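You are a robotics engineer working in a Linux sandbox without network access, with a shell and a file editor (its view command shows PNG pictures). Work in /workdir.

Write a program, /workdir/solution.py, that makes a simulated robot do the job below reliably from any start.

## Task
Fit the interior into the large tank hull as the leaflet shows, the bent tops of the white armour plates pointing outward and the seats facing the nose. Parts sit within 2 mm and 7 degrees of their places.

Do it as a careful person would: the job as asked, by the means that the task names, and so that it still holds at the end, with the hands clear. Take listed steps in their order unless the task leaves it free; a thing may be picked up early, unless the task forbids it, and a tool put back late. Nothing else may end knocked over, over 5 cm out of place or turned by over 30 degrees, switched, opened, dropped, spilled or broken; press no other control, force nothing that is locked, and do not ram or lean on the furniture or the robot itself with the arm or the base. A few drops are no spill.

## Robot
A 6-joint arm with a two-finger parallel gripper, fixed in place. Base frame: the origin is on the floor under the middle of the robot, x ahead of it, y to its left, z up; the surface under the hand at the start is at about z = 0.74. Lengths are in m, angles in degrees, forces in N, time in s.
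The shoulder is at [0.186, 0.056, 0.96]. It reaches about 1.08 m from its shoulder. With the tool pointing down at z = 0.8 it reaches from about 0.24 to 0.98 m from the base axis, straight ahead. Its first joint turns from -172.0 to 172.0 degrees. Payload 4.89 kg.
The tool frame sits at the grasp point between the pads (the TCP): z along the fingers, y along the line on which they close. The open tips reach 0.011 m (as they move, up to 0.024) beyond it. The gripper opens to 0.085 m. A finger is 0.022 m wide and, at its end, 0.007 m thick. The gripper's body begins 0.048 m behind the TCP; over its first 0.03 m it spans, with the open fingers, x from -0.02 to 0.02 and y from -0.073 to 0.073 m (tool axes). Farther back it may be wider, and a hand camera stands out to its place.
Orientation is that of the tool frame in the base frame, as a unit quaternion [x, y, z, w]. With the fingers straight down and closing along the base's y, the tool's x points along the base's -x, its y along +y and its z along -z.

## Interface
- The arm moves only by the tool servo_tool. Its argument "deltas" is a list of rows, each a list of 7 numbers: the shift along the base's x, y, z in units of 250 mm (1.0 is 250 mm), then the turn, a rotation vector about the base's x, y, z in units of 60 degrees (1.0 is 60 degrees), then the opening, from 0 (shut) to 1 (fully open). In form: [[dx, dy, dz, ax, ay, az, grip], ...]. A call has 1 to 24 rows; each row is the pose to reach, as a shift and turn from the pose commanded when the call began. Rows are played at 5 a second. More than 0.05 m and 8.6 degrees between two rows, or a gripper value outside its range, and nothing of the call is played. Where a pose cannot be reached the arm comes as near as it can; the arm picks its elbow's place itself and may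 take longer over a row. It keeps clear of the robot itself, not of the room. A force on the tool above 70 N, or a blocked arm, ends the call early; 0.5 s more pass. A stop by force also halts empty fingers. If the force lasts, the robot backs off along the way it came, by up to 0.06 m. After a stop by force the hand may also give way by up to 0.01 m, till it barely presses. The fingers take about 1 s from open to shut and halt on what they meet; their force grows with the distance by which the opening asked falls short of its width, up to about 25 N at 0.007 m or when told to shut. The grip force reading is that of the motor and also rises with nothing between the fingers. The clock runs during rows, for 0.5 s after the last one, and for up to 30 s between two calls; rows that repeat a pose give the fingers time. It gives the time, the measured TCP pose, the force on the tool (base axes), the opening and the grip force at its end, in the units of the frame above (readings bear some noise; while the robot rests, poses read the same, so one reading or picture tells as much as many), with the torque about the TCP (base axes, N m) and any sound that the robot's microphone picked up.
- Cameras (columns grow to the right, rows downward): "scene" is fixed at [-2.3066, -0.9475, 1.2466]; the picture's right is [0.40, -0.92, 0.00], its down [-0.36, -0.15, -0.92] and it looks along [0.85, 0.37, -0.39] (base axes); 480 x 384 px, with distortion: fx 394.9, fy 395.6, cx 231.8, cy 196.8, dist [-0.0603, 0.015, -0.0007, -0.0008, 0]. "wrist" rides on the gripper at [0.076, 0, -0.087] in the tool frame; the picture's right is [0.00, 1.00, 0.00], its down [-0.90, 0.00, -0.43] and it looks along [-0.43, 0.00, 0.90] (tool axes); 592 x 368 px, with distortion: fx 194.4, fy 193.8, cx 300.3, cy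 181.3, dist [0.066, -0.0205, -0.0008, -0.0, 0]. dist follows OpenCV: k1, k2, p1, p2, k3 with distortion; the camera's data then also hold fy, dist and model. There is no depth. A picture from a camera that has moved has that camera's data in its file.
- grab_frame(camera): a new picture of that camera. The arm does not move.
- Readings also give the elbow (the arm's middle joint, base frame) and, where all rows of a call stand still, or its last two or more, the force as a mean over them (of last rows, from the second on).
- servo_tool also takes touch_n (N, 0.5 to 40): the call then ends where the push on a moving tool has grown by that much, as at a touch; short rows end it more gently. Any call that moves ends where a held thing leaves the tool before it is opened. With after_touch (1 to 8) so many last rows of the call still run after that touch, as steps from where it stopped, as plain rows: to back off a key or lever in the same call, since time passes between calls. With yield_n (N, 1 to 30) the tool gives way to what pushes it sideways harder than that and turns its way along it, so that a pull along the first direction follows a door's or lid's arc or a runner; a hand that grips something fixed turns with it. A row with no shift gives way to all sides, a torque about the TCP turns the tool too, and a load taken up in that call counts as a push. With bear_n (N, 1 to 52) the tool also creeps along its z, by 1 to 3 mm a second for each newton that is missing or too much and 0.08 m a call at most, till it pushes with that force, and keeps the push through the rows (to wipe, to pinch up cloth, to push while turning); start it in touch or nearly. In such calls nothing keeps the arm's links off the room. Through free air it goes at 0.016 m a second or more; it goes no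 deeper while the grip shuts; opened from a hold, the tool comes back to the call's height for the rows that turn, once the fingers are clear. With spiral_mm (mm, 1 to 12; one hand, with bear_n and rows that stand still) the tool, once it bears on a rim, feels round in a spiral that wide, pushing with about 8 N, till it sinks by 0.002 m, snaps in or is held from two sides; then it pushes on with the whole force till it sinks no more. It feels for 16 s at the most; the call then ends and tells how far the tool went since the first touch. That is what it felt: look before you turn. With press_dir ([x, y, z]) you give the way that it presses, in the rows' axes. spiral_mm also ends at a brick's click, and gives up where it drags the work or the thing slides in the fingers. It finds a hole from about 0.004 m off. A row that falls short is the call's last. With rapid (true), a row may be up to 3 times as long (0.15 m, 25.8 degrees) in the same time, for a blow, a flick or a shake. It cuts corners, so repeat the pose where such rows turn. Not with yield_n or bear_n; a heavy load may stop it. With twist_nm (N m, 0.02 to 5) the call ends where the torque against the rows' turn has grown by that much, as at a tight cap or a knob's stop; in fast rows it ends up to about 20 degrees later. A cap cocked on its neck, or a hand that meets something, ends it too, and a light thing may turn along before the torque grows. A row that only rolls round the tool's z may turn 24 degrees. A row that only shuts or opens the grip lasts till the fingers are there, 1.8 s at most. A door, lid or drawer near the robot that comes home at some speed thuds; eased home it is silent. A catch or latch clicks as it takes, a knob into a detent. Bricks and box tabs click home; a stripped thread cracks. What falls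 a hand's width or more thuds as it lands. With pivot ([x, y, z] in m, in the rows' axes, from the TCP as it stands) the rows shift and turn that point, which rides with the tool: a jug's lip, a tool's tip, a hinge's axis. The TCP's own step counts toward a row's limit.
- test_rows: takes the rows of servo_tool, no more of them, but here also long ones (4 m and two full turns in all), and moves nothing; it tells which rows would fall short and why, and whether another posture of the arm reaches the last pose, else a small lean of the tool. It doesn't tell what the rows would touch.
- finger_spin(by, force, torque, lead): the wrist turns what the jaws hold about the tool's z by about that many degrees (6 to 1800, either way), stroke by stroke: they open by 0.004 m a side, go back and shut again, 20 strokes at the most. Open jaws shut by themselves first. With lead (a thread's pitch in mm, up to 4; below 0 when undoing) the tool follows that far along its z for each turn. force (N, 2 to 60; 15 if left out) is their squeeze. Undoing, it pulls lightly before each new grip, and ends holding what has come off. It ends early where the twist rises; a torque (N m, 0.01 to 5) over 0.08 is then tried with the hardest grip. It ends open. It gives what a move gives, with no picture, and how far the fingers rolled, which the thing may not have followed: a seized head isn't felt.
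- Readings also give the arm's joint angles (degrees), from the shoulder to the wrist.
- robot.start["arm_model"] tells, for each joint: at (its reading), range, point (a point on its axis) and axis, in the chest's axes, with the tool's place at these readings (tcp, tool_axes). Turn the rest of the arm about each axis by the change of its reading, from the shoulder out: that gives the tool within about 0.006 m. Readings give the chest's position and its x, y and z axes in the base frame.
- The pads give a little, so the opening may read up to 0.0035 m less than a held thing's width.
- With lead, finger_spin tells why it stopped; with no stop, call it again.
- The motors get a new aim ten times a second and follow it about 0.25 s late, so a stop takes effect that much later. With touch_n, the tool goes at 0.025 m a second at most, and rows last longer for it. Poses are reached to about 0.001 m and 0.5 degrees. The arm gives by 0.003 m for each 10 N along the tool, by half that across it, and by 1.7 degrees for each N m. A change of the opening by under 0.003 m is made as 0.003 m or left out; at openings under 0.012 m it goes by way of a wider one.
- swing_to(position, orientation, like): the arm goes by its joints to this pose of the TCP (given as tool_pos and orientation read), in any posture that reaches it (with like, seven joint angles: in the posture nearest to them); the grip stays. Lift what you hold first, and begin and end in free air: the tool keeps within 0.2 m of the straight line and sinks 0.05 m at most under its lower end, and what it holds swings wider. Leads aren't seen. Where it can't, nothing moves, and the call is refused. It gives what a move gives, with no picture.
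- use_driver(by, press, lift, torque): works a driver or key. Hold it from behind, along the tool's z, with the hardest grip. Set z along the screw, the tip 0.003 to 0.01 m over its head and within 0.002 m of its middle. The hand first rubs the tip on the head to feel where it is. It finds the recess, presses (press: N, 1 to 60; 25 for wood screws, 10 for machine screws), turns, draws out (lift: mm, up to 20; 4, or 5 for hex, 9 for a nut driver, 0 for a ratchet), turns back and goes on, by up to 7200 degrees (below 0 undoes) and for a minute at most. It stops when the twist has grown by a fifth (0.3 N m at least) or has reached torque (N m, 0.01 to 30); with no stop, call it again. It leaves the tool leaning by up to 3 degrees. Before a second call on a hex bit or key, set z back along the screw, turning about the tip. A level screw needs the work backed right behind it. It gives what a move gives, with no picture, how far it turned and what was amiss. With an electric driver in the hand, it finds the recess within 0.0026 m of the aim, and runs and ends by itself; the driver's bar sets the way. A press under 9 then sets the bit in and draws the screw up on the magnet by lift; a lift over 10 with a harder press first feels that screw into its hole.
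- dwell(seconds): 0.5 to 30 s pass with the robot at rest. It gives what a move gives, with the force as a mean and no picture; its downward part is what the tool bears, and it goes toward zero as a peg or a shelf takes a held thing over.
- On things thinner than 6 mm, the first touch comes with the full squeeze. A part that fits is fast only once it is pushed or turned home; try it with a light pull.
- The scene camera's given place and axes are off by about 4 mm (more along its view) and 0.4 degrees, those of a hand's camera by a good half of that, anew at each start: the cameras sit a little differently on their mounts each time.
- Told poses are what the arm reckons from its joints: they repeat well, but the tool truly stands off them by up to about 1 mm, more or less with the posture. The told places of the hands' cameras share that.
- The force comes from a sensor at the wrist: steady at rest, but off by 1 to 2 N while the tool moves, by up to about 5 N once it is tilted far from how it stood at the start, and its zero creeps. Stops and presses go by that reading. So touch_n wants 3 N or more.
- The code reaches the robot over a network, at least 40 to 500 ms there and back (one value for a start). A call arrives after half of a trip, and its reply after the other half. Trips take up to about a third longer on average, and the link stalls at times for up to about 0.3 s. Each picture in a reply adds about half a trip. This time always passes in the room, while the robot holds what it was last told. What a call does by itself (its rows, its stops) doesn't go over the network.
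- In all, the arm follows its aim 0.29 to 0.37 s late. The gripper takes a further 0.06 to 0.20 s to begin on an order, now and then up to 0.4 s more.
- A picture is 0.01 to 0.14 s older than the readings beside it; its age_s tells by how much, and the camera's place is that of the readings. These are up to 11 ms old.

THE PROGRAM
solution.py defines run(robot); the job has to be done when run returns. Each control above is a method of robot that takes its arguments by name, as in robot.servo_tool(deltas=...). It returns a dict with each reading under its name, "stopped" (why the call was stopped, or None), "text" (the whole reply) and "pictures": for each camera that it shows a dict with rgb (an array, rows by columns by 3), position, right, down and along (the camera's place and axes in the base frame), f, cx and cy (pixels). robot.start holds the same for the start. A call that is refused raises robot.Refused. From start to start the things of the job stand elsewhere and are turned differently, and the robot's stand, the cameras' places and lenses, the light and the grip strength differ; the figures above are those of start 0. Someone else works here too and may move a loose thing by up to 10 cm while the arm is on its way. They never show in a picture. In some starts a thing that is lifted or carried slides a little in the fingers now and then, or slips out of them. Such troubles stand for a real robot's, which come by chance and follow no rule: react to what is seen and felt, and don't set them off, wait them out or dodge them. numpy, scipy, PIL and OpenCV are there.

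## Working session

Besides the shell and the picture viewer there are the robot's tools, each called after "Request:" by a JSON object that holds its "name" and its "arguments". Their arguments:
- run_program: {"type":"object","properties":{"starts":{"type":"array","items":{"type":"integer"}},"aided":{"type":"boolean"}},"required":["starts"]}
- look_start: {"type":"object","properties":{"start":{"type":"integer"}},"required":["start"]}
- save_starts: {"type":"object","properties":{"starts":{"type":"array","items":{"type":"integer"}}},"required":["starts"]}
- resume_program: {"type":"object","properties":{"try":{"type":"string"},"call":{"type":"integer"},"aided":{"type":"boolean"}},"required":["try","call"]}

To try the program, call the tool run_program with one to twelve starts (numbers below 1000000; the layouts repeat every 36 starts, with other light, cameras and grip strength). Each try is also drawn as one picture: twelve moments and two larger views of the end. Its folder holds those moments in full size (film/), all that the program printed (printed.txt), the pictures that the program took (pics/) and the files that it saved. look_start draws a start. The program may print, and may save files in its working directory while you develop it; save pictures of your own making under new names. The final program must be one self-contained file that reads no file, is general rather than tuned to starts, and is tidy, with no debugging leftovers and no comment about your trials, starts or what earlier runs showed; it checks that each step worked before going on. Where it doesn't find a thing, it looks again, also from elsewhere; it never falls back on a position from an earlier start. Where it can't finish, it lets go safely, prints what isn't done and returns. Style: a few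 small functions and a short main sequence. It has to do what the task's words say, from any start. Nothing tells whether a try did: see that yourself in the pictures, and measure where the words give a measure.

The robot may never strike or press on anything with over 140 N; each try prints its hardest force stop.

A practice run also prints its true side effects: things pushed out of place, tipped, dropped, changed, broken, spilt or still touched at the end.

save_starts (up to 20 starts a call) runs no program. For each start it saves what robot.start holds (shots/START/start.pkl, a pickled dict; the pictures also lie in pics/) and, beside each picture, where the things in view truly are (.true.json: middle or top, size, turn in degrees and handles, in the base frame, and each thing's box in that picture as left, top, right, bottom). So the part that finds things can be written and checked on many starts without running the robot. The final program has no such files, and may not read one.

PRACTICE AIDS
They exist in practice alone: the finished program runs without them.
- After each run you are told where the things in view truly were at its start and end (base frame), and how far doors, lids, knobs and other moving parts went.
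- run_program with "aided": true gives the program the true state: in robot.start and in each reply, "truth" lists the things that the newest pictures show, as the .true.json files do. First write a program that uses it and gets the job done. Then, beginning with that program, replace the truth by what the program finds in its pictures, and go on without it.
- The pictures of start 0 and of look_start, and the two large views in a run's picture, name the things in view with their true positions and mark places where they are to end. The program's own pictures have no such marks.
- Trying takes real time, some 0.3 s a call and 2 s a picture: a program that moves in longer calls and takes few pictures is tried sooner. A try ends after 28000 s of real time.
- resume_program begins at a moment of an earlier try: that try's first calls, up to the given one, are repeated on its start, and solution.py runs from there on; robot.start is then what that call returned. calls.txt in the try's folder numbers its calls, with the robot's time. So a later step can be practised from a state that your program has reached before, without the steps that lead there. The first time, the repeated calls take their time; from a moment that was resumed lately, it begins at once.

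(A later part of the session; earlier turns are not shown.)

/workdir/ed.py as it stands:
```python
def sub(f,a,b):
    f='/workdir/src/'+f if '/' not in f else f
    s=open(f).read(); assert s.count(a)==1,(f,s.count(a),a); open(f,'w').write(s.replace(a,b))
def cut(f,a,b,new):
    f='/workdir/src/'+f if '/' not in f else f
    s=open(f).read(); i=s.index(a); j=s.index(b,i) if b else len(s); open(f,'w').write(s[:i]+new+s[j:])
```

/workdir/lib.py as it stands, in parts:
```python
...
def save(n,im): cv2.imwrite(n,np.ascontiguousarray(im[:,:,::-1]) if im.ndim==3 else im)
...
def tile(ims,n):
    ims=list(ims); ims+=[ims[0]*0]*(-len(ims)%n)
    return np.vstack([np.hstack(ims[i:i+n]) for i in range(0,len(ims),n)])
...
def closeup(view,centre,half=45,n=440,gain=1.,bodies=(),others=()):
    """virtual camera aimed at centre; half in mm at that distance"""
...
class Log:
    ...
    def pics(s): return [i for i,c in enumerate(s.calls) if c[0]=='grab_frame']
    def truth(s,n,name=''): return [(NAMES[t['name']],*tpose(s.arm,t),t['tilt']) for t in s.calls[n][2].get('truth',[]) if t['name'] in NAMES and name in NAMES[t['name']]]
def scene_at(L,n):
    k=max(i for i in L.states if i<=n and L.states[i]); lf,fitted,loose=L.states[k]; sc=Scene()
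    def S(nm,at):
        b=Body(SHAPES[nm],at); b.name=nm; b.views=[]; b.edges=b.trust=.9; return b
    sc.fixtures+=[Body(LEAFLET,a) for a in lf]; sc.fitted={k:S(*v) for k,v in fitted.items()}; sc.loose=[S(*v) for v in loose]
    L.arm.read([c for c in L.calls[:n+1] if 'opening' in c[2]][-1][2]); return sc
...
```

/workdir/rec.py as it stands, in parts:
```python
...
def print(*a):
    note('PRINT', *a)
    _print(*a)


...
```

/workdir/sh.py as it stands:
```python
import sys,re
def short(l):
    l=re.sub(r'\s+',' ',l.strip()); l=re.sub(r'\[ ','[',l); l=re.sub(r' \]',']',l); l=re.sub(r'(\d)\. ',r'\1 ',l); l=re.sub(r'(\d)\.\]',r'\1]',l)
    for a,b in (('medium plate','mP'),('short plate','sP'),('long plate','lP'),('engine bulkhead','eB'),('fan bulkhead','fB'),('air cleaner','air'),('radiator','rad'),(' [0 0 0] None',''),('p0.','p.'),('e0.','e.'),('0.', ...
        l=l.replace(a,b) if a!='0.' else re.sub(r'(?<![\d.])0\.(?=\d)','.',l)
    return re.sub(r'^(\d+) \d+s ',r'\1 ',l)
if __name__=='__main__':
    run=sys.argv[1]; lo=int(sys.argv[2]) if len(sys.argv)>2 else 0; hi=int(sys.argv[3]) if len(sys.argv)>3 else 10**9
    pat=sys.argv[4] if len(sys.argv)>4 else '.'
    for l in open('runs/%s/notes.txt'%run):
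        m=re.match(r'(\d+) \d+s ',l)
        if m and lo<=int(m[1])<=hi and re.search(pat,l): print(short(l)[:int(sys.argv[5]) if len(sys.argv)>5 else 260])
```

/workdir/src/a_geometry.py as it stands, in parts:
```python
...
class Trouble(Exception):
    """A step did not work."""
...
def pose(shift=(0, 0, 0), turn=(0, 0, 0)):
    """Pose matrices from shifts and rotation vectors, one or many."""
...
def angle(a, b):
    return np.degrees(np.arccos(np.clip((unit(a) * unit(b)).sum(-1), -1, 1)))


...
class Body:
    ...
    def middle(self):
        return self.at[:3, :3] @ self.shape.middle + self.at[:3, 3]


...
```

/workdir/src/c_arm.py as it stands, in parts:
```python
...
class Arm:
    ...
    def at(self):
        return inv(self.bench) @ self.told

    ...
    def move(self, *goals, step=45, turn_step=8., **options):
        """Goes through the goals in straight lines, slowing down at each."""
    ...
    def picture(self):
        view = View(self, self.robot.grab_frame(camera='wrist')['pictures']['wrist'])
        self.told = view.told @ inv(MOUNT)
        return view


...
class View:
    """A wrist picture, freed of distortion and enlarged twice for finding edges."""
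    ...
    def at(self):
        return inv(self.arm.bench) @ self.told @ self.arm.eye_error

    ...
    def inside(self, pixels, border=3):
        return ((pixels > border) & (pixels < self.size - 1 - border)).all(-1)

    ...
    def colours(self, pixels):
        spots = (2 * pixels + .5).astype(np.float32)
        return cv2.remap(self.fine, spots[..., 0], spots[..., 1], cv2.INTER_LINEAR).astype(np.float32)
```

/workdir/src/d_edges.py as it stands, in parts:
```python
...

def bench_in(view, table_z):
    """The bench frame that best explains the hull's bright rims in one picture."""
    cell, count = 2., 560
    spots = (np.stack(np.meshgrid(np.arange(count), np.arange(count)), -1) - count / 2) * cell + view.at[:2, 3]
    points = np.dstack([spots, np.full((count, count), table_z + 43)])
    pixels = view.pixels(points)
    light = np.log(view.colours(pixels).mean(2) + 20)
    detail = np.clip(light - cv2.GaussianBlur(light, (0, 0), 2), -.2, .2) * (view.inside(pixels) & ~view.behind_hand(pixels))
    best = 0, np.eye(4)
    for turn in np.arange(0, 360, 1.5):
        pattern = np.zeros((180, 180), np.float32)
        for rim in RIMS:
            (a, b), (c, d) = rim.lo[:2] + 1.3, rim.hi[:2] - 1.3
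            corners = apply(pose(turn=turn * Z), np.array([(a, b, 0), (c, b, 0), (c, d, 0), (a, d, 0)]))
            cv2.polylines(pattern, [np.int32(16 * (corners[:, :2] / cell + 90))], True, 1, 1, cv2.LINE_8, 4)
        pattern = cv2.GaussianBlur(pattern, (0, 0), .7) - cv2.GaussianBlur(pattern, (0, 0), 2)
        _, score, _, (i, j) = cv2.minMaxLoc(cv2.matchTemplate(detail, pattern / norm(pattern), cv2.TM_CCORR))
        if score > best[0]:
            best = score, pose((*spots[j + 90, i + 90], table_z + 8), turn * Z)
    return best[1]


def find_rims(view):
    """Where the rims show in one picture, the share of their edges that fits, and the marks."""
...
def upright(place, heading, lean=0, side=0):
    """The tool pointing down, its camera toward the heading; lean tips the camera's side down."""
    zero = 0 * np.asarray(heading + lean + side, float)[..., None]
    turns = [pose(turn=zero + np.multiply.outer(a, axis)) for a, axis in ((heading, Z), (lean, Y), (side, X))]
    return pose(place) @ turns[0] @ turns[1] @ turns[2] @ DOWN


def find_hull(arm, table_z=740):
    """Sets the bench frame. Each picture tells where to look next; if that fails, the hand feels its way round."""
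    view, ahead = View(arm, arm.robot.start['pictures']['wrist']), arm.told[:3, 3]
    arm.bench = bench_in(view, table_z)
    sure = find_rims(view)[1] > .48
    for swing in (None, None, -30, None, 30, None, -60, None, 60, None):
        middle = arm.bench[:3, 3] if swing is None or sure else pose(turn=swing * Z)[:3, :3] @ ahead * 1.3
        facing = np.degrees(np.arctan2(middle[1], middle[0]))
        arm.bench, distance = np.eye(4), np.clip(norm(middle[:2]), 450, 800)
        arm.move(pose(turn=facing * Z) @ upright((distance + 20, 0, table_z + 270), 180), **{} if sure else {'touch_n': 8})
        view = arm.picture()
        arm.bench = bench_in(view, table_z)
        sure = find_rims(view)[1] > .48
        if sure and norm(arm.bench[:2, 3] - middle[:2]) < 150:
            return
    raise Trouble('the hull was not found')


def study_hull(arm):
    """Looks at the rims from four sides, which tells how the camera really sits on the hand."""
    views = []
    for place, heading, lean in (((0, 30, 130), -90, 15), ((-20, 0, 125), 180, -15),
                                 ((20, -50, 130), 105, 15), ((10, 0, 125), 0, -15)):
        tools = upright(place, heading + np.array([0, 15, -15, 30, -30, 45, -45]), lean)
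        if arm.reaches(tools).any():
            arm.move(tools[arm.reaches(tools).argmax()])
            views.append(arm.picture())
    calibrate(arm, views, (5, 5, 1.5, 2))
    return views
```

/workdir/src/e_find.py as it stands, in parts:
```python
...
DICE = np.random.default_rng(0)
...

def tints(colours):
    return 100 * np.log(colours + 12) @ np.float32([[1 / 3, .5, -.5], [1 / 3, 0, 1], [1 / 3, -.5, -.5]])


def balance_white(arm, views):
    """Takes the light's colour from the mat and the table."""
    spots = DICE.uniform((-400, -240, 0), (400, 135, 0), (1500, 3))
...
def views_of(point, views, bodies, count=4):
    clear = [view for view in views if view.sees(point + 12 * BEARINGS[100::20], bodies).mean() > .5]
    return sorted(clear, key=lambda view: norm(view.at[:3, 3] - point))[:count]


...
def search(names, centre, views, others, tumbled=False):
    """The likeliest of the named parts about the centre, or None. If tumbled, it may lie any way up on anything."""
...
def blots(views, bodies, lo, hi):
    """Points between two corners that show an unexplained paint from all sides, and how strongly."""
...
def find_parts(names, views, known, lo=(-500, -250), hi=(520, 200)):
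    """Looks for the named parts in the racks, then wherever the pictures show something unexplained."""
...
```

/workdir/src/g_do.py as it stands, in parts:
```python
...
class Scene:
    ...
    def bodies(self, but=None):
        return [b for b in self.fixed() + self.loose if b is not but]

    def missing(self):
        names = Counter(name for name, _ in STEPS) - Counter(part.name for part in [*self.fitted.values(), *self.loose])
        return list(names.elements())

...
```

```bash
cd /workdir; cat > t.py <<'EOF'
from ed import *
cut('d_edges.py','def find_hull','def study_hull','''def mat_in(view, table_z):
    """The middle of what a picture shows of the blue mat or, if nothing, the place under the camera."""
    spots = np.stack(np.meshgrid(*[np.arange(-1100, 1100, 10.)] * 2, [table_z]), -1)[:, :, 0]
    pixels = view.pixels(spots)
    _, warmth, greenness = np.moveaxis(tints(view.colours(pixels)), -1, 0)
    blue = (warmth < -18) & (greenness < 15) & view.inside(pixels) & (norm(spots[..., :2], axis=-1) < 1100)
    return np.median(spots[blue], 0) if blue.sum() > 30 else view.at[:3, 3]


def swing_over(arm, place, height, **options):
    """Takes the hand round the robot's stand in an arc, which keeps the elbow off the mast."""
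    start, end = (np.array([np.degrees(np.arctan2(y, x)), np.hypot(x, y)]) for x, y in (arm.told[:2, 3], place[:2]))
    end[1] = np.clip(end[1] + 20, 470, 820)
    arm.move(*(pose(turn=facing * Z) @ upright((distance, 0, height), 180)
               for facing, distance in np.linspace(start, end, 3)), **options)


def find_hull(arm, table_z=740):
    """Sets the bench frame. Each picture tells where to look next: at what seems to be the hull, or about the mat."""
    view, place = View(arm, arm.robot.start['pictures']['wrist']), np.full(3, np.inf)
    for swing in (None, None, 0, None, 20, None, -20, None, 45, None, -45, None, None):
        mat, arm.bench = mat_in(view, table_z), bench_in(view, table_z)
        sure, guess = find_rims(view)[1] > .48, arm.bench[:3, 3]
        if sure and norm((guess - place)[:2]) < 150:
            return
        likely = sure or (swing is None and norm((guess - mat)[:2]) < 400)
        arm.bench, place = np.eye(4), guess if likely else pose(turn=(swing or 0) * Z)[:3, :3] @ mat
        swing_over(arm, place, table_z + 270, **{} if sure else {'touch_n': 8})
        view = arm.picture()
    raise Trouble('the hull was not found')


''')
sub('e_find.py','''def tints(colours):
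    return 100 * np.log(colours + 12) @ np.float32([[1 / 3, .5, -.5], [1 / 3, 0, 1], [1 / 3, -.5, -.5]])


''','')
sub('d_edges.py','''def bench_in(view, table_z):''','''def tints(colours):
    """Lightness, warmth and greenness."""
    return 100 * np.log(colours + 12) @ np.float32([[1 / 3, .5, -.5], [1 / 3, 0, 1], [1 / 3, -.5, -.5]])


def bench_in(view, table_z):''')
EOF
python3 t.py; cat > t.py <<'EOF'
from lib import *
L=Log('023_start118'); sc=scene_at(L,488)
p=[b for b in sc.loose if b.name=='medium plate'][0]
print(p.at.round(2))
ps=[n for n in L.pics() if 484<n<=496]
save('v/a.png',tile([closeup(L.view(n),p.middle,half=70,n=460,bodies=[p]) for n in ps[:6]],3))
EOF
python3 t.py
```

```text
[[   0.79    0.     -0.62 -138.4 ]
 [   0.6     0.26    0.76 -133.46]
 [   0.16   -0.97    0.2     4.72]
 [   0.      0.      0.      1.  ]]
```

View /workdir/v/a.png

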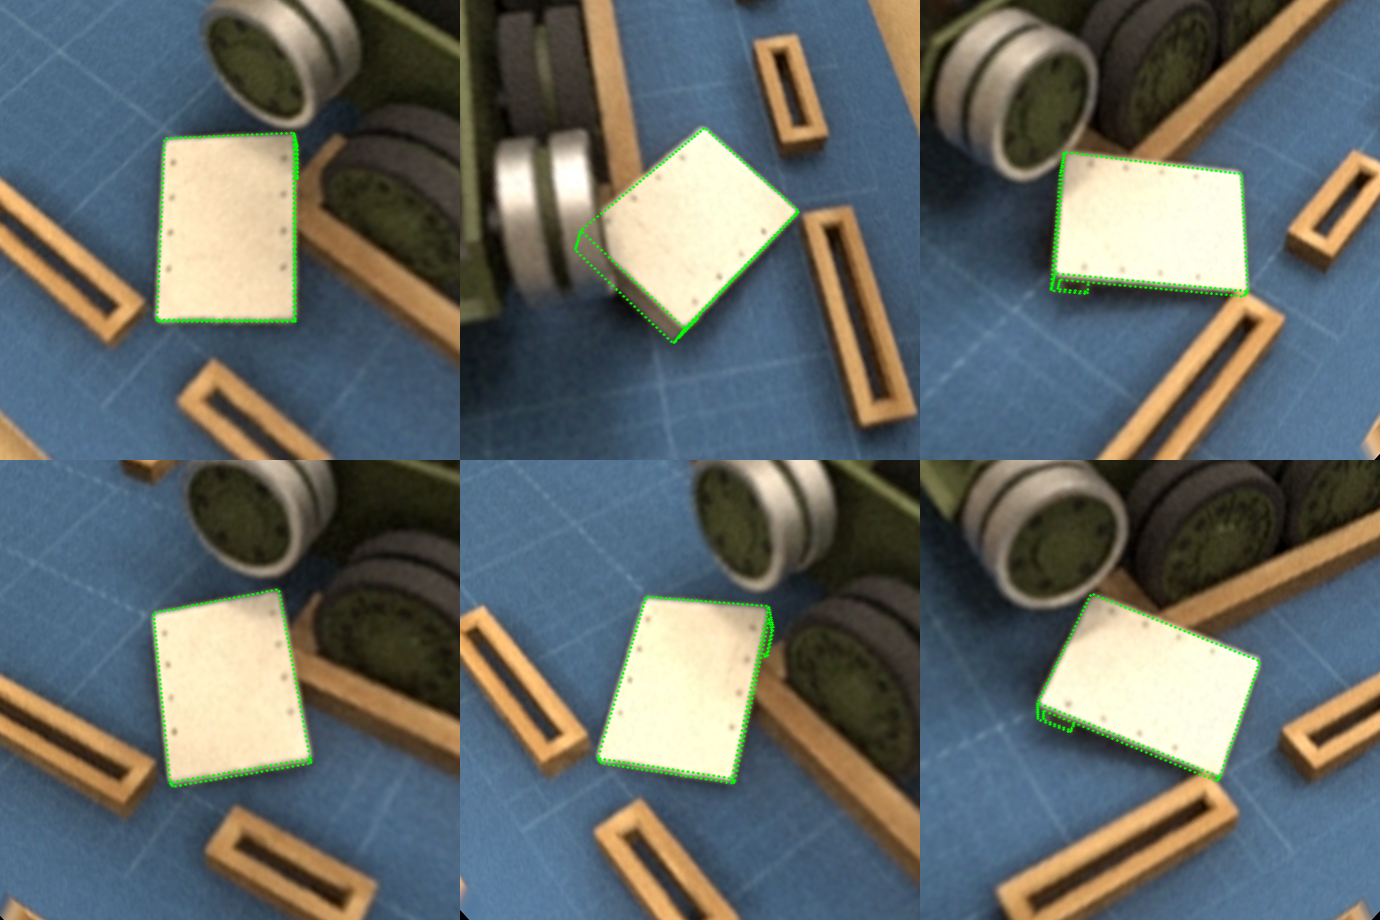

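```bash
cd /workdir; ls runs | sed 's/_start/ /' | awk '{a[$1]=a[$1]" "$2} END{for(k in a) print k":"a[k]}' | sort; ls runs/*/found.pkl | wc -l; ls runs/*/found.pkl | tr '\n' ' '; df -h /workdir | tail -1
```

```text
002: 1
004: 0
005: 0
006: 0
007: 1 13 15
008: 0 1 10 11 2 3 4 5 6 7 8 9
009: 17 4
010: 11 4
011: 4 7
012: 11 4 7
013: 4
014: 11 13 2 4 7 9
015: 9
016: 4 7
017: 11 4 7
018: 11 4 7
019: 4 7
020: 101 102 103 104 105 106 107 108 109 110 111 112
021: 102
022: 107
023: 101 103 104 106 108 110 111 112 114 118 123 125
14
runs/008_start0/found.pkl runs/008_start1/found.pkl runs/008_start10/found.pkl runs/008_start11/found.pkl runs/008_start2/found.pkl runs/008_start3/found.pkl runs/008_start4/found.pkl runs/008_start5/found.pkl runs/008_start6/found.pkl runs/008_start7/found.pkl runs/008_start8/found.pkl runs/008_start9/found.pkl runs/009_start17/found.pkl runs/009_start4/found.pkl /dev/vda        252G  6.5G   75G   8% /
```

```bash
cd /workdir; python3 sh.py 023_start108 0 9999 'PRINT|STOPPED' 150 | head -40; python3 sh.py 023_start108 0 9999 'check.*mP|plan.*mP|lifted False' 330 | head -20
```

```text
244 PRINT no way was found to take the seat
265 PRINT no way was found to take the seat
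293 PRINT no way was found to take the seat
305 PRINT no way was found to take the seat
318 PRINT no way was found to take the seat
328 PRINT the seat is not where it was
349 PRINT no way was found to take the seat
672 PRINT the mP could not be lifted
698 PRINT the mP could not be lifted
717 STOPPED stopped in row 12: the held thing left the tool; the commanded pose is now the measured one ['heard: thud']
719 PRINT the arm was stopped on its way
843 PRINT the mP did not go into its place
894 PRINT the mP did not go into its place
941 PRINT the mP did not go into its place
988 PRINT the mP did not go into its place
1035 PRINT the mP did not go into its place
1035 PRINT the mP could not be fitted
1036 PRINT Not fitted: mP, sP
666 lifted False 40 40.00 [.2 -1.4 -1]
692 lifted False 40 40.00 [.8 -1 -.9]
```

```bash
cd /workdir; python3 sh.py 023_start108 640 800 '.' 260; echo; python3 sh.py 023_start108 235 385 'check|again|plan|before|SEATED|PRINT' 260
```

```text
641 landed [0 0] [-.2 -.4 6.8] [.4 -.8 -.4]
642 pushed [-.6 -.3 -.4] [.2 -.9 2]
648 check <lP [30 -50.4 56] t0 p.52 e.87S> -> <lP [29.2 -51 55.6] t1 p.29 e.89S> <lP [29.2 -51 55.6] t1 p.29 e.89S>
648 SEATED <lP [29.2 -51 55.6] t1 p.29 e.89S> [-.8 -.6 -.4] [1.2 -0 -.2]
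652 check <mP [-205.7 60 3.9] t80 p.77 e.70> -> <mP [-205.1 60.2 3.7] t78 p.71 e.64> <mP [-205.1 60.2 3.7] t78 p.71 e.64>
656 again <mP [-205.2 60.2 3.5] t79 p.76 e.66> <mP [-205.3 60.2 3.5] t79 p.76 e.64> <mP [-205.2 60.2 3.5] t79 p.76 e.66>
660 again <mP [-205.3 60.2 3.5] t79 p.77 e.64> <mP [-205.3 60.2 3.4] t79 p.76 e.71> <mP [-205.3 60.2 3.4] t79 p.76 e.71>
660 plan <mP [-205.3 60.2 3.4] t79 p.76 e.71> [-232,53 d0 w40 L11 h13 c3.6] [-450,-71 d0 w40 L11 h-90 c3.0] [-450,-71 d0 w40 L57 h90 c3.6] [-190,-153 d10 w40 L23 h-90 c3.2] [-190,-153 d10 w13 L0 h180 c1.7] [83,-46 d8 w13 L0 h-0 c1.7] n11 [-8.5 8.5 0] None
662 before <mP [-205.3 60.2 3.4] t79 p.76 e.71> <mP [-205.1 60.2 3.6] t79 p.75 e.63> <mP [-205 60.3 3.6] t79 p.70 e.80>
663 reached [-.6 -0 .4] [.3 -1.3 -.8]
666 lifted False 40 40.00 [.2 -1.4 -1]
672 PRINT the mP could not be lifted
676 check <mP [-206.6 60.7 4] t79 p.76 e.71> -> <mP [-206.3 60.2 3.3] t79 p.80 e.67> <mP [-206.3 60.2 3.3] t79 p.80 e.67>
681 again <mP [-206.2 60.2 3.6] t79 p.77 e.67> <mP [-206.2 60.2 3.6] t79 p.77 e.68> <mP [-206.2 60.2 3.6] t79 p.77 e.68>
685 again <mP [-206.5 60.2 3.1] t81 p.79 e.68> <mP [-206.3 60.1 3.7] t79 p.78 e.70> <mP [-206.3 60.1 3.7] t79 p.78 e.70>
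685 plan <mP [-206.3 60.1 3.7] t79 p.78 e.70> [-233,53 d0 w40 L11 h12 c3.5] [-450,-71 d0 w40 L11 h-90 c3.4] [-450,-71 d0 w40 L57 h90 c3.9] [-190,-153 d10 w40 L23 h-90 c3.5] [-190,-153 d10 w13 L0 h180 c1.8] [83,-46 d8 w13 L0 h-0 c1.8] n13 [-8.5 8.5 0] None
688 before <mP [-206.3 60.1 3.7] t79 p.78 e.70> <mP [-206.2 60.2 3.4] t78 p.76 e.65> <mP [-206.1 60.1 3.4] t78 p.62 e.57>
689 reached [-.5 0 -.2] [.4 -.2 -.2]
692 lifted False 40 40.00 [.8 -1 -.9]
698 PRINT the mP could not be lifted
702 check <mP [-208.4 61.1 4] t79 p.78 e.70> -> <mP [-208.3 60.4 3.7] t78 p.80 e.65> <mP [-208.3 60.4 3.7] t78 p.80 e.65>
706 again <mP [-208.4 60.6 3.7] t79 p.80 e.72> <mP [-208.3 60.6 3.7] t79 p.81 e.71> <mP [-208.3 60.6 3.7] t79 p.81 e.71>
710 again <mP [-208.2 60.4 3.6] t78 p.75 e.60> <mP [-208.2 60.7 3.8] t78 p.75 e.61> <mP [-208.3 60.7 3.7] t79 p.77 e.64>
710 plan <mP [-208.3 60.7 3.7] t79 p.77 e.64> [-236,54 d0 w40 L23 h13 c3.2] [-450,-71 d0 w40 L22 h-90 c3.1] [-450,-71 d0 w40 L57 h90 c3.9] [-190,-153 d10 w40 L23 h-90 c3.5] [-190,-153 d10 w13 L0 h0 c1.9] [83,-46 d8 w13 L0 h-180 c1.9] n10 [-3.5 3.5 0] None
712 before <mP [-208.3 60.7 3.7] t79 p.77 e.64> <mP [-208.2 60.6 3.7] t78 p.76 e.63> <mP [-208.2 60.5 3.7] t78 p.73 e.66>
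713 reached [-1 .4 .1] [.4 -1.4 -.8]
716 lifted True 40 40.00 [0 -1.1 -1.1]
717 STOPPED stopped in row 12: the held thing left the tool; the commanded pose is now the measured one ['heard: thud']
719 PRINT the arm was stopped on its way
723 check <mP [-350.8 -28 5.3] t86 p.77 e.64> -> <mP [-350.7 -27.6 6.1] t87 p-.98 e.12> <mP [-319.9 -1.2 7.1] t89 p.84 e.86>
723 plan <mP [-319.9 -1.2 7.1] t89 p.84 e.86> [-295,-14 d0 w40 L33 h150 c10.8] [-245,25 d10 w40 L56 h-0 c9.3] [-245,25 d10 w13 L11 h-90 c2.2] [83,-46 d8 w13 L11 h-180 c2.2] n7
726 before <mP [-319.9 -1.2 7.1] t89 p.84 e.86> <mP [-319.9 -1.2 7.3] t89 p.75 e.79> <mP [-319.9 -1.2 7.4] t89 p.58 e.81>
727 reached [.8 -.4 .1] [-.8 -.9 -1]
730 lifted True 40 40.00 [-.9 -1 -1.6]
733 in hand <mP [-241.1 24.5 97.5] t0 p.45 e.57> <mP [-241.5 24.5 98] t0 p.44 e.60> [.3 0 -.6] -.34 40.00
734 hover [.7 .5 1]
736 landed [0 0] [-.1 -.1 10.7] [-1.2 -1.1 -.5]
737 pushed [-.2 -.3 10.5] [-1 -1.2 -.1]
739 landed [1.1 0] [1 .4 10.8] [-.6 -1.1 -.7]
740 pushed [.9 .1 10.7] [-.5 -1.1 -.1]
742 landed [-1.1 -0] [-.9 .3 10.8] [-.7 -.7 -1]
743 pushed [-1.2 .4 10.8] [-1.1 -1.7 -.3]
745 landed [0 1.1] [-.1 .9 10.6] [-.6 -.3 -1]
746 pushed [-.1 .8 10.6] [-.8 .2 -.5]
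748 landed [-0 -1.1] [-.1 -.5 10.6] [-1.1 -.9 -1]
749 pushed [.4 -1 10.6] [-1.1 -1.1 -.7]
751 landed [0 0] [-0 .4 10.7] [-1.1 -.3 -1.7]
752 pushed [-.8 -.1 10.7] [-.9 -.6 -.8]
754 landed [1.1 1.1] [1.8 1.5 10.7] [-1.1 -.8 -1.5]
755 pushed [1.2 1.5 10.6] [-1.1 -.7 -.4]
757 landed [-1.1 -1.1] [-1.1 -.4 10.6] [-.4 -1 -.9]
758 pushed [-2.1 -1.2 10.7] [-1.5 -.7 -.4]
760 landed [1.1 -1.1] [1.2 -.5 10.4] [-1.2 -.3 -.9]
761 pushed [1.3 -.5 10.5] [-1.4 -.4 -.3]
763 landed [-1.1 1.1] [-.9 1.6 10.5] [-1.2 -.3 -1.2]
764 pushed [-1.1 1.5 10.4] [-.9 -.1 -.4]
770 check <mP [-240.6 25 28] t0 p.84 e.86> -> <mP [-240.5 25.2 28.2] t2 p-.25 e.22> <mP [-275.8 26.7 16.5] t90 p.68 e.77>
770 plan <mP [-275.8 26.7 16.5] t90 p.68 e.77> [-303,26 d0 w40 L34 h179 c3.2] [-245,25 d10 w40 L56 h180 c7.8] [-245,25 d10 w13 L0 h-90 c2.0] [83,-46 d8 w13 L0 h-0 c2.0] n8
773 before <mP [-275.8 26.7 16.5] t90 p.68 e.77> <mP [-275.8 26.7 16.5] t90 p.75 e.82> <mP [-275.8 26.6 16.6] t90 p.80 e.92>
774 reached [0 -.3 -.4] [.8 -.2 1]
777 lifted True 40 40.00 [-.2 .1 .3]
779 in hand <mP [-250.9 25.5 96.6] t0 p-.09 e.49> <mP [-250 25.5 95.8] t0 p-.11 e.82> [.4 0 1.3] -.17 40.00
780 hover [1.3 -.4 .7]
782 landed [0 0] [-.2 -.2 9.7] [-1.6 -1.5 -1.7]
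783 pushed [0 .2 9.8] [-1.2 -1.3 -1.3]
785 landed [1.1 0] [1.1 .4 9.9] [-1 -.8 -1.1]
786 pushed [1.2 .3 10] [-1 -.9 -.5]
788 landed [-1.1 -0] [-.7 .2 9.2] [-1.2 -.7 -1.8]
789 pushed [-2.7 -.2 -.2] [-1.4 .5 .7]
795 check <mP [-249.4 25 28] t0 p.68 e.77> -> <mP [-252.5 23.9 27.4] t7 p.38 e.57S> <mP [-252.5 23.9 27.4] t7 p.38 e.57S>
800 again <mP [-254.9 23.9 27.6] t2 p.60 e.80> <mP [-254.9 23.9 27.6] t2 p.59 e.79> <mP [-254.9 23.9 27.6] t2 p.60 e.80>
800 plan <mP [-254.9 23.9 27.6] t2 p.60 e.80> [-249,23 d0 w13 L12 h-90 c2.0] [83,-46 d8 w13 L11 h-0 c2.1] n2

240 check <seat [122 21 50] t0 p.74 e.70> -> <seat [121.7 20.8 49.3] t3 p1.03 e.59> <seat [120.3 20.1 49.2] t1 p1.18 e.64>
240 SEATED <seat [120.3 20.1 49.2] t1 p1.18 e.64> [-1.7 -.9 -.8] [.9 -.3 1]
244 check <seat [-165.8 -33.7 25] t84 p.43 e.72> -> <seat [-164.1 -32.5 25.9] t79 p.34 e.65> <seat [-164.1 -32.5 25.9] t79 p.34 e.65>
244 PRINT no way was found to take the seat
248 check <seat [-164.1 -32.5 25.9] t79 p.34 e.65> -> <seat [-161.5 -33.2 24.6] t79 p.49 e.28> <seat [-141.3 -42.8 42.8] t94 p.53 e.66>
252 again <seat [-150.7 -36.1 57.8] t114 p.22 e.45> None <seat [-150.7 -36.1 57.8] t114 p.22 e.45>
257 again <seat [-166.4 -38 34.1] t160 p.32 e.46> None <seat [-166.4 -38 34.1] t160 p.32 e.46>
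261 check <seat [-167.3 -25.5 37.9] t87 p.57 e.72> -> <seat [-167.9 -24.3 39.3] t88 p-.03 e.36> <seat [-130.4 -19.1 45.6] t91 p.13 e.61>
265 again <seat [-138.7 -10.9 73.8] t139 p.25 e.40> <seat [-107 -24.1 57.8] t100 p.43 e.62> <seat [-107 -24.1 57.8] t100 p.43 e.62>
265 PRINT no way was found to take the seat
269 check <seat [-107 -24.1 57.8] t100 p.43 e.62> -> <seat [-106.2 -23.7 56.2] t98 p.31 e.38> <seat [-105.2 -26.2 38] t143 p.40 e.54>
273 again <seat [-93.7 -6.1 57.2] t172 p.56 e.39> <seat [-96.8 -11.3 61.9] t153 p.50 e.34> <seat [-93.7 -6.1 57.2] t172 p.56 e.39>
277 again <seat [-91.7 -9.5 68.9] t101 p.51 e.31> <seat [-106.4 -3.7 57.7] t144 p.47 e.40> <seat [-106.4 -3.7 57.7] t144 p.47 e.40>
281 check <seat [-167.1 -49.2 21.8] t102 p.75 e.87> -> <seat [-166.4 -48.9 21.9] t103 p.07 e.26> <seat [-166.4 -48.9 21.9] t103 p.07 e.26>
285 check <seat [-160.3 31.4 37] t109 p.64 e.60> -> <seat [-159.3 30.9 34.8] t110 p.08 e.24> <seat [-138 36.1 34.9] t119 p.74 e.61>
289 again <seat [-116.4 17.6 72.1] t151 p.57 e.38> None <seat [-116.4 17.6 72.1] t151 p.57 e.38>
293 again <seat [-164.7 27.2 24.3] t81 p.57 e.51> <seat [-100.5 -1.8 59.7] t138 p.44 e.39> <seat [-164.7 27.2 24.3] t81 p.57 e.51>
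293 PRINT no way was found to take the seat
297 check <seat [-164.7 27.2 24.3] t81 p.57 e.51> -> <seat [-162.5 28 22.9] t80 p.70 e.21> <seat [-162.5 28 22.9] t80 p.70 e.21>
301 check <seat [-164.8 -47 34.6] t122 p.53 e.57> -> <seat [-165.5 -46.4 34.3] t126 p-.01 e.34> <seat [-162.1 -37 35.2] t116 p.55 e.46>
305 again <seat [-163.3 -43.1 24.9] t173 p.60 e.60> <seat [-165.2 -42.6 30.8] t172 p.51 e.54> <seat [-163.3 -43.1 24.9] t173 p.60 e.60>
305 PRINT no way was found to take the seat
309 check <seat [-163.3 -43.1 24.9] t173 p.60 e.60> -> <seat [-162.9 -43 24.9] t174 p.31 e.44> <seat [-162.9 -43 24.9] t174 p.31 e.44>
313 again None None <seat [-162.8 -42.7 24.3] t174 p.10 e.35>
318 again <seat [-158.4 -41.3 43.7] t115 p.60 e.64> <seat [-186.4 -34.4 67.8] t140 p.17 e.57> <seat [-158.4 -41.3 43.7] t115 p.60 e.64>
318 PRINT no way was found to take the seat
322 check <seat [-158.4 -41.3 43.7] t115 p.60 e.64> -> <seat [-157.3 -42.8 41.7] t116 p-.15 e.47> <seat [-150 -39.2 44.8] t86 p.36 e.53>
326 again <seat [-122 -10.8 84.1] t138 p.32 e.45> <seat [-131.2 -21 83.9] t98 p.24 e.69> <seat [-131.2 -21 83.9] t98 p.24 e.69>
326 plan <seat [-131.2 -21 83.9] t98 p.24 e.69> [-131,-42 d0 w26 L20 h-91 c1.9] [-381,-150 d0 w26 L11 h-180 c1.7] [-381,-150 d0 w26 L56 h180 c4.2] [122,-21 d5 w26 L34 h180 c6.6] n14
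328 before <seat [-131.2 -21 83.9] t98 p.24 e.69> <seat [-131.3 -21.3 84] t98 p.24 e.51> <seat [-131.3 -21.3 84] t98 p.25 e.32>
328 PRINT the seat is not where it was
332 check <seat [-131.2 -21 83.9] t98 p.24 e.69> -> <seat [-131 -20.5 83.6] t99 p.10 e.29> <seat [-119.9 -4.9 48.6] t150 p.51 e.42>
336 check <seat [-167.4 -31.3 24.1] t86 p.41 e.72> -> <seat [-169 -30.6 24.1] t87 p-.13 e.27> <seat [-169 -30.6 24.1] t87 p-.13 e.27>
340 check <seat [-165.6 32.9 19.7] t144 p.61 e.60> -> <seat [-164.6 33.4 18.8] t144 p.29 e.29> <seat [-164.6 33.4 18.8] t144 p.29 e.29>
344 check <seat [-165.7 28.1 36.9] t78 p.37 e.60> -> <seat [-165.3 29 38.3] t75 p.49 e.38> <seat [-167.9 30.7 25.3] t96 p.69 e.31>
349 check <seat [-167.3 -23.9 40.7] t91 p.48 e.68> -> <seat [-168.5 -24 39.9] t92 p-.82 e.18> <seat [-186.2 -34.2 24.7] t82 p.30 e.78>
349 PRINT no way was found to take the seat
353 check <seat [-186.2 -34.2 24.7] t82 p.30 e.78> -> <seat [-186.5 -34.6 24.9] t80 p-.54 e.24> <seat [-169.4 -47.6 34.2] t136 p.04 e.56>
358 check <seat [-158.2 35.3 65.7] t107 p.50 e.54> -> <seat [-158.9 36.1 65.8] t109 p-.19 e.17> <seat [-141.5 35.7 40.2] t102 p.36 e.43>
```

```bash
cd /workdir; python3 sh.py 023_start108 0 60 'found' 1500; python3 sh.py 023_start108 190 240 '.' 220; python3 sh.py 023_start108 358 420 'check|again|plan|before|SEATED|PRINT|found' 260; cat > t.py <<'EOF'
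from lib import *
L=Log('023_start108')
for n in L.pics():
    if n<60 or 190<n<260:
        t=L.truth(n,'seat')
        if t: print(n,[(x[1].round(),x[3]) for x in t])
ps=[n for n in L.pics() if 236<n<=252]
save('v/a.png',tile([closeup(L.view(n),(-160,-20,40),half=90,n=460,gain=1.4) for n in ps[:6]],3))
EOF
python3 t.py
```

```text
39 found <lP [-190.1 -159.4 27.5] t4 p.56 e.80S> <lP [39.9 -146.6 27.4] t5 p.61 e.85S> <rad [-334.9 21 27.4] t0 p.66 e.65S> <rad [-334.8 74.8 27.2] t0 p.64 e.67S> <fB [-245 25.2 27.1] t0 p.70 e.75S> <eB [245.1 25 27] t0 p.57 e.65S> <engine [-338 -88.2 29.9] t0 p.75 e.70> <sP [-222.8 -126.2 6.2] t89 p.83 e.84> <mP [-205.3 60 4.7] t74 p.76 e.76> <air [208 -126.2 6.8] t1 p.86 e.91> <sP [373.8 -149 6.8] t90 p.75 e.81> <mP [172 -196.8 6.4] t89 p.76 e.80> <locker [388.3 119.9 7.4] t11 p.86 e.76> <locker [449.2 62 2.8] t2 p.70 e.71> <seat [296.9 -1.2 22.5] t1 p.69 e.66> <gearbox [-395.2 -179 26.7] t1 p.71 e.65>
192 check <locker [449.2 61.7 2.5] t1 p.78 e.85> -> <locker [448.8 62 2.5] t0 p.90 e.91> <locker [448.8 62 2.5] t0 p.90 e.91>
192 plan <locker [448.8 62 2.5] t0 p.90 e.91> [448,61 d0 w22 L0 h-76 c1.8] [70,0 d5 w22 L0 h90 c2.0] n2
195 before <locker [448.8 62 2.5] t0 p.90 e.91> <locker [448.9 62 2.5] t0 p.89 e.87> <locker [449 62.1 2.4] t0 p.94 e.79>
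196 reached [.8 .4 .4] [.1 -1 0]
199 lifted True 22 22.00 [-.5 -.1 -1]
202 in hand <locker [69.9 -.9 108.8] t0 p.84 e.73> <locker [69.9 -1.5 108.4] t1 p.83 e.78> [-.9 .1 .2] -.33 22.00
203 hover [.2 .7 .4]
205 landed [0 0] [.5 -.3 4] [0 -1 -.9]
206 pushed [.4 0 .2] [-.6 -.8 2.6]
212 check <locker [70 0 38.5] t0 p.90 e.91> -> <locker [70.2 -1.2 38.3] t0 p.80 e.83S> <locker [70.2 -1.2 38.3] t0 p.80 e.83S>
212 SEATED <locker [70.2 -1.2 38.3] t0 p.80 e.83S> [.2 -1.2 -.1] [-0 -0 -0]
216 follow <eB [245.1 25 27] t0 p.57 e.65S> -> <eB [245.2 25 27.1] t0 p.59 e.69S>
216 check <seat [296.9 -1.2 22.5] t1 p.69 e.66> -> <seat [297.1 -.9 22.5] t1 p.75 e.65> <seat [296.9 -1 22.1] t1 p.74 e.70>
216 plan <seat [296.9 -1 22.1] t1 p.74 e.70> [297,-1 d0 w26 L1 h-50 c1.8] [122,21 d5 w26 L0 h0 c1.8] n2
219 before <seat [296.9 -1 22.1] t1 p.74 e.70> <seat [297 -.9 22] t1 p.77 e.71> <seat [297 -.9 22] t1 p.85 e.77>
220 reached [.2 0 -.2] [.1 -1 0]
223 lifted True 26 25.90 [0 -.6 -.5]
225 in hand <seat [122.5 20.9 119.7] t0 p.87 e.41> <seat [122.6 20.9 119] t4 p.92 e.55> [.2 0 .7] -4.14 25.90
226 hover [.3 .2 .2]
228 landed [0 0] [.6 .1 6.1] [-.6 -1 .1]
230 landed [1.1 0] [1.4 -.3 5.5] [-.2 -.8 -.5]
231 pushed [.9 .1 2.1] [-.3 -1.2 .5]
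233 landed [-1.1 -0] [-.4 0 5.6] [.2 -.6 0]
234 pushed [-.2 -.4 2] [-.7 -1.2 .2]
240 check <seat [122 21 50] t0 p.74 e.70> -> <seat [121.7 20.8 49.3] t3 p1.03 e.59> <seat [120.3 20.1 49.2] t1 p1.18 e.64>
240 SEATED <seat [120.3 20.1 49.2] t1 p1.18 e.64> [-1.7 -.9 -.8] [.9 -.3 1]
358 check <seat [-158.2 35.3 65.7] t107 p.50 e.54> -> <seat [-158.9 36.1 65.8] t109 p-.19 e.17> <seat [-141.5 35.7 40.2] t102 p.36 e.43>
386 found <lP [-190.2 -160.5 27.3] t7 p.58 e.85S> <lP [40 -145.6 27.2] t7 p.58 e.84S> <fB [-244.9 25.1 26.9] t0 p.71 e.75S> <eB [244.9 24.9 26.8] t0 p.59 e.78S> <mP [-205.1 60.4 4] t79 p.74 e.78> <sP [-222.8 -126 6.4] t90 p.84 e.83> <sP [373.6 -148.9 6.7] t90 
390 check <seat [449.7 -99 15] t0 p.41 e.71> -> <seat [449.7 -98.7 14.1] t1 p.64 e.57> <seat [449.7 -98.3 13.1] t0 p.65 e.66>
390 plan <seat [449.7 -98.3 13.1] t0 p.65 e.66> [449,-98 d0 w7 L0 h-136 c2.9] [122,-21 d5 w7 L0 h-90 c2.9] n14
392 before <seat [449.7 -98.3 13.1] t0 p.65 e.66> <seat [449.7 -98.3 13] t0 p.59 e.62> <seat [449.8 -98.3 13.1] t0 p.45 e.58>
414 check <seat [122 -21 50] t0 p.65 e.66> -> <seat [121.1 -21.3 49.7] t2 p1.01 e.55> <seat [120.7 -21.9 52] t7 p.97 e.62>
414 plan <seat [120.7 -21.9 52] t7 p.97 e.62> [118,-20 d0 w7 L7 h90 c2.9] [122,-21 d5 w7 L0 h90 c2.9] n9
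417 before <seat [120.7 -21.9 52] t7 p.97 e.62> <seat [121 -21.4 49.7] t0 p1.07 e.52S> <seat [121 -21.5 49.7] t0 p1.12 e.40>
2 [(array([450., -99.,  15.]), 0), (array([297.,   0.,  23.]), 0)]
4 [(array([450., -99.,  15.]), 0), (array([297.,   0.,  23.]), 0)]
6 [(array([450., -99.,  15.]), 0), (array([297.,   0.,  23.]), 0)]
8 [(array([450., -99.,  15.]), 0), (array([297.,   0.,  23.]), 0)]
11 [(array([450., -99.,  15.]), 0), (array([297.,   0.,  23.]), 0)]
13 [(array([450., -99.,  15.]), 0), (array([297.,   0.,  23.]), 0)]
15 [(array([450., -99.,  15.]), 0), (array([297.,   0.,  23.]), 0)]
17 [(array([450., -99.,  15.]), 0), (array([297.,   0.,  23.]), 0)]
20 [(array([450., -99.,  15.]), 0), (array([297.,   0.,  23.]), 0)]
24 [(array([450., -99.,  15.]), 0), (array([297.,   0.,  23.]), 0)]
26 [(array([450., -99.,  15.]), 0), (array([297.,   0.,  23.]), 0)]
28 [(array([450., -99.,  15.]), 0), (array([297.,   0.,  23.]), 0)]
30 [(array([450., -99.,  15.]), 0), (array([297.,   0.,  23.]), 0)]
32 [(array([450., -99.,  15.]), 0), (array([297.,   0.,  23.]), 0)]
34 [(array([450., -99.,  15.]), 0), (array([297.,   0.,  23.]), 0)]
37 [(array([450., -99.,  15.]), 0), (array([297.,   0.,  23.]), 0)]
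39 [(array([450., -99.,  15.]), 0), (array([297.,   0.,  23.]), 0)]
41 [(array([450., -99.,  15.]), 0), (array([297.,   0.,  23.]), 0)]
43 [(array([450., -99.,  15.]), 0), (array([297.,   0.,  23.]), 0)]
45 [(array([450., -99.,  15.]), 0), (array([297.,   0.,  23.]), 0)]
51 [(array([450., -99.,  15.]), 0), (array([297.,   0.,  23.]), 0)]
59 [(array([450., -99.,  15.]), 0), (array([297.,   0.,  23.]), 0)]
192 [(array([450., -99.,  15.]), 0), (array([297.,   0.,  23.]), 0)]
195 [(array([450., -99.,  15.]), 0), (array([297.,   0.,  23.]), 0)]
202 [(array([450., -99.,  15.]), 0), (array([297.,   0.,  23.]), 0)]
210 [(array([450., -99.,  15.]), 0), (array([297.,   0.,  23.]), 0)]
212 [(array([450., -99.,  15.]), 0), (array([297.,   0.,  23.]), 0)]
214 [(array([450., -99.,  15.]), 0), (array([297.,   0.,  23.]), 0)]
216 [(array([450., -99.,  15.]), 0), (array([297.,   0.,  23.]), 0)]
219 [(array([450., -99.,  15.]), 0), (array([297.,   0.,  23.]), 0)]
225 [(array([450., -99.,  15.]), 0), (array([122.,  21., 119.]), 3)]
238 [(array([450., -99.,  15.]), 0), (array([121.,  21.,  51.]), 0)]
240 [(array([450., -99.,  15.]), 0), (array([121.,  21.,  51.]), 0)]
242 [(array([450., -99.,  15.]), 0), (array([121.,  21.,  51.]), 0)]
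244 [(array([450., -99.,  15.]), 0), (array([121.,  21.,  51.]), 0)]
246 [(array([450., -99.,  15.]), 0), (array([121.,  21.,  51.]), 0)]
248 [(array([450., -99.,  15.]), 0), (array([121.,  21.,  51.]), 0)]
250 [(array([450., -99.,  15.]), 0), (array([121.,  21.,  51.]), 0)]
252 [(array([450., -99.,  15.]), 0), (array([121.,  21.,  51.]), 0)]
255 [(array([450., -99.,  15.]), 0), (array([121.,  21.,  51.]), 0)]
257 [(array([450., -99.,  15.]), 0), (array([121.,  21.,  51.]), 0)]
259 [(array([450., -99.,  15.]), 0), (array([121.,  21.,  51.]), 0)]
```

View /workdir/v/a.png

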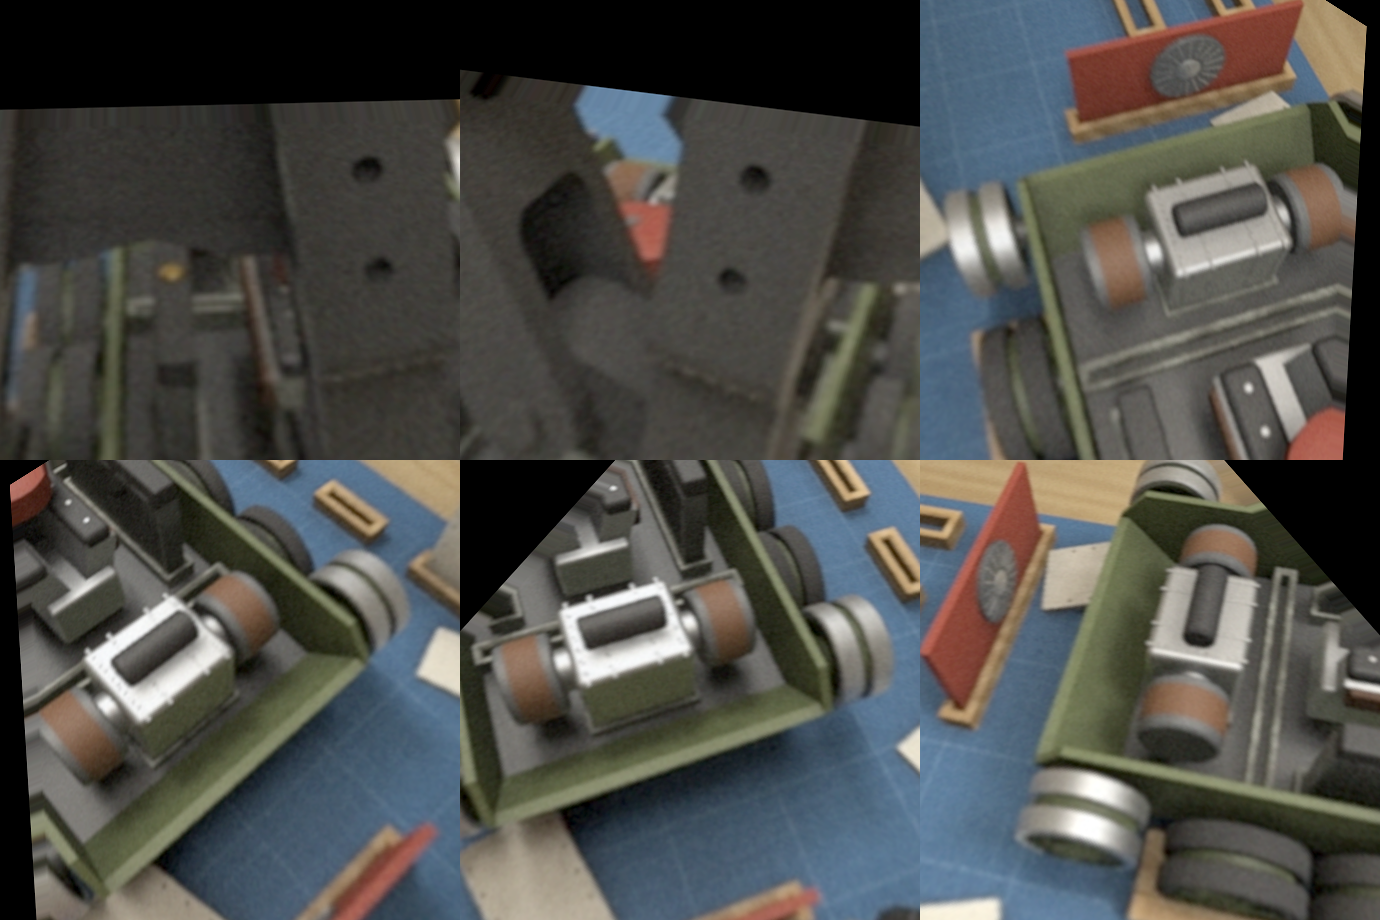

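```bash
cd /workdir; for r in runs/020_* runs/023_*; do echo -n "$r: "; grep ' found ' $r/notes.txt | grep -v PRINT | awk '{n=gsub(/</,"<"); printf "%s:%d ",$1,n}'; echo; done
cat > ts.py <<'EOF'
from lib import *
def wide_views(L):
    n=[x[0] for x in L.notes if x[1]=='found'][0]
    return n,[L.view(k) for k in L.pics() if k<=n][-12:]
def test(run):
    L=Log(run); n,views=wide_views(L); sc=scene_at(L,n); sc.loose=[]
    T=[]
    for k in [k for k in L.pics() if k<=n]:
        for t in L.truth(k):
            if not any(o[0]==t[0] and norm(o[1]-t[1])<5 for o in T): T.append(t)
    t=time.time(); F=find_parts(sc.missing(),views,sc.bodies()); t=time.time()-t; used=set()
    for f in F:
        d,i=min([(norm(f.middle-x[1]),i) for i,x in enumerate(T) if x[0]==f.name] or [(99,0)]); x=T[i]; tilt=float(angle(f.at[:3,2],Z))
        if d<15: used.add(i)
        if not(d<3 and abs(min(tilt,180-tilt)-min(x[3],180-x[3]))<7): print('    BAD',f.name,f.middle.round(),'d %.1f tilt %.0f/%.0f p%.2f e%.2f'%(d,tilt,x[3],f.paints,f.edges))
    for i,x in enumerate(T):
        if i not in used: print('    MISSED',x[0],x[1].round(),x[3])
    print(run,len(F),'%.0fs'%t,flush=True)
    return L,sc,views,F
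if __name__=='__main__':
    for r in sys.argv[1:]: test(r)
EOF
cat > t.py <<'EOF'
from ts import *
L=Log('023_start108'); n,views=wide_views(L); sc=scene_at(L,n)
c=np.array([450,-99,15.]); vs=views_of(c,views,sc.bodies())
pts,st=blots(views,sc.bodies(),(380,-180),(520,0)); print(pts[st.sum(1).argsort()[::-1][:5]],st[st.sum(1).argsort()[::-1][:5]])
for k in range(4):
    b=search(['seat'],c+DICE.normal(0,5,3),views,sc.bodies()); print(b.middle,angle(b.at[:3,2],Z),b.paints,b.edges,b.trust)
save('v/a.png',tile([closeup(v,c,half=70,n=400,bodies=[b]) for v in vs],4))
EOF
python3 t.py
```

```text
runs/020_start101: 39:17 
runs/020_start102: 41:17 
runs/020_start103: 39:17 
runs/020_start104: 39:17 
runs/020_start105: 39:17 
runs/020_start106: 41:17 
runs/020_start107: 39:17 
runs/020_start108: 
runs/020_start109: 49:16 350:9 
runs/020_start110: 39:17 
runs/020_start111: 
runs/020_start112: 39:17 
runs/023_start101: 39:17 
runs/023_start103: 39:17 
runs/023_start104: 39:17 
runs/023_start106: 41:17 
runs/023_start108: 39:16 386:9 
runs/023_start110: 39:17 
runs/023_start111: 39:17 
runs/023_start112: 39:17 
runs/023_start114: 41:15 303:10 
runs/023_start118: 39:17 
runs/023_start123: 
runs/023_start125: 39:17 
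[[ 450. -100.    0.]
 [ 445. -100.   12.]
 [ 450. -100.   12.]
 [ 450.  -95.    0.]
 [ 445. -100.    0.]] [[0.   0.   0.   0.47 0.01 0.3 ]
 [0.   0.   0.   0.48 0.   0.29]
 [0.   0.   0.   0.47 0.   0.25]
 [0.   0.   0.   0.4  0.01 0.31]
 [0.   0.   0.   0.38 0.02 0.31]]
[449.88 -98.84  13.57] 1.2498586318763665 0.40528148 0.65625 0.6052814722061157
[449.87 -98.65  12.95] 0.9094905754174192 0.3838654 0.6761453396524486 0.5838654041290283
[449.85 -98.86  13.92] 0.9319298967679895 0.40887272 0.6446043165467625 0.6088727116584778
[449.87 -98.85  13.51] 1.3636347455201416 0.40225106 0.6467236467236467 0.6022510528564453
```

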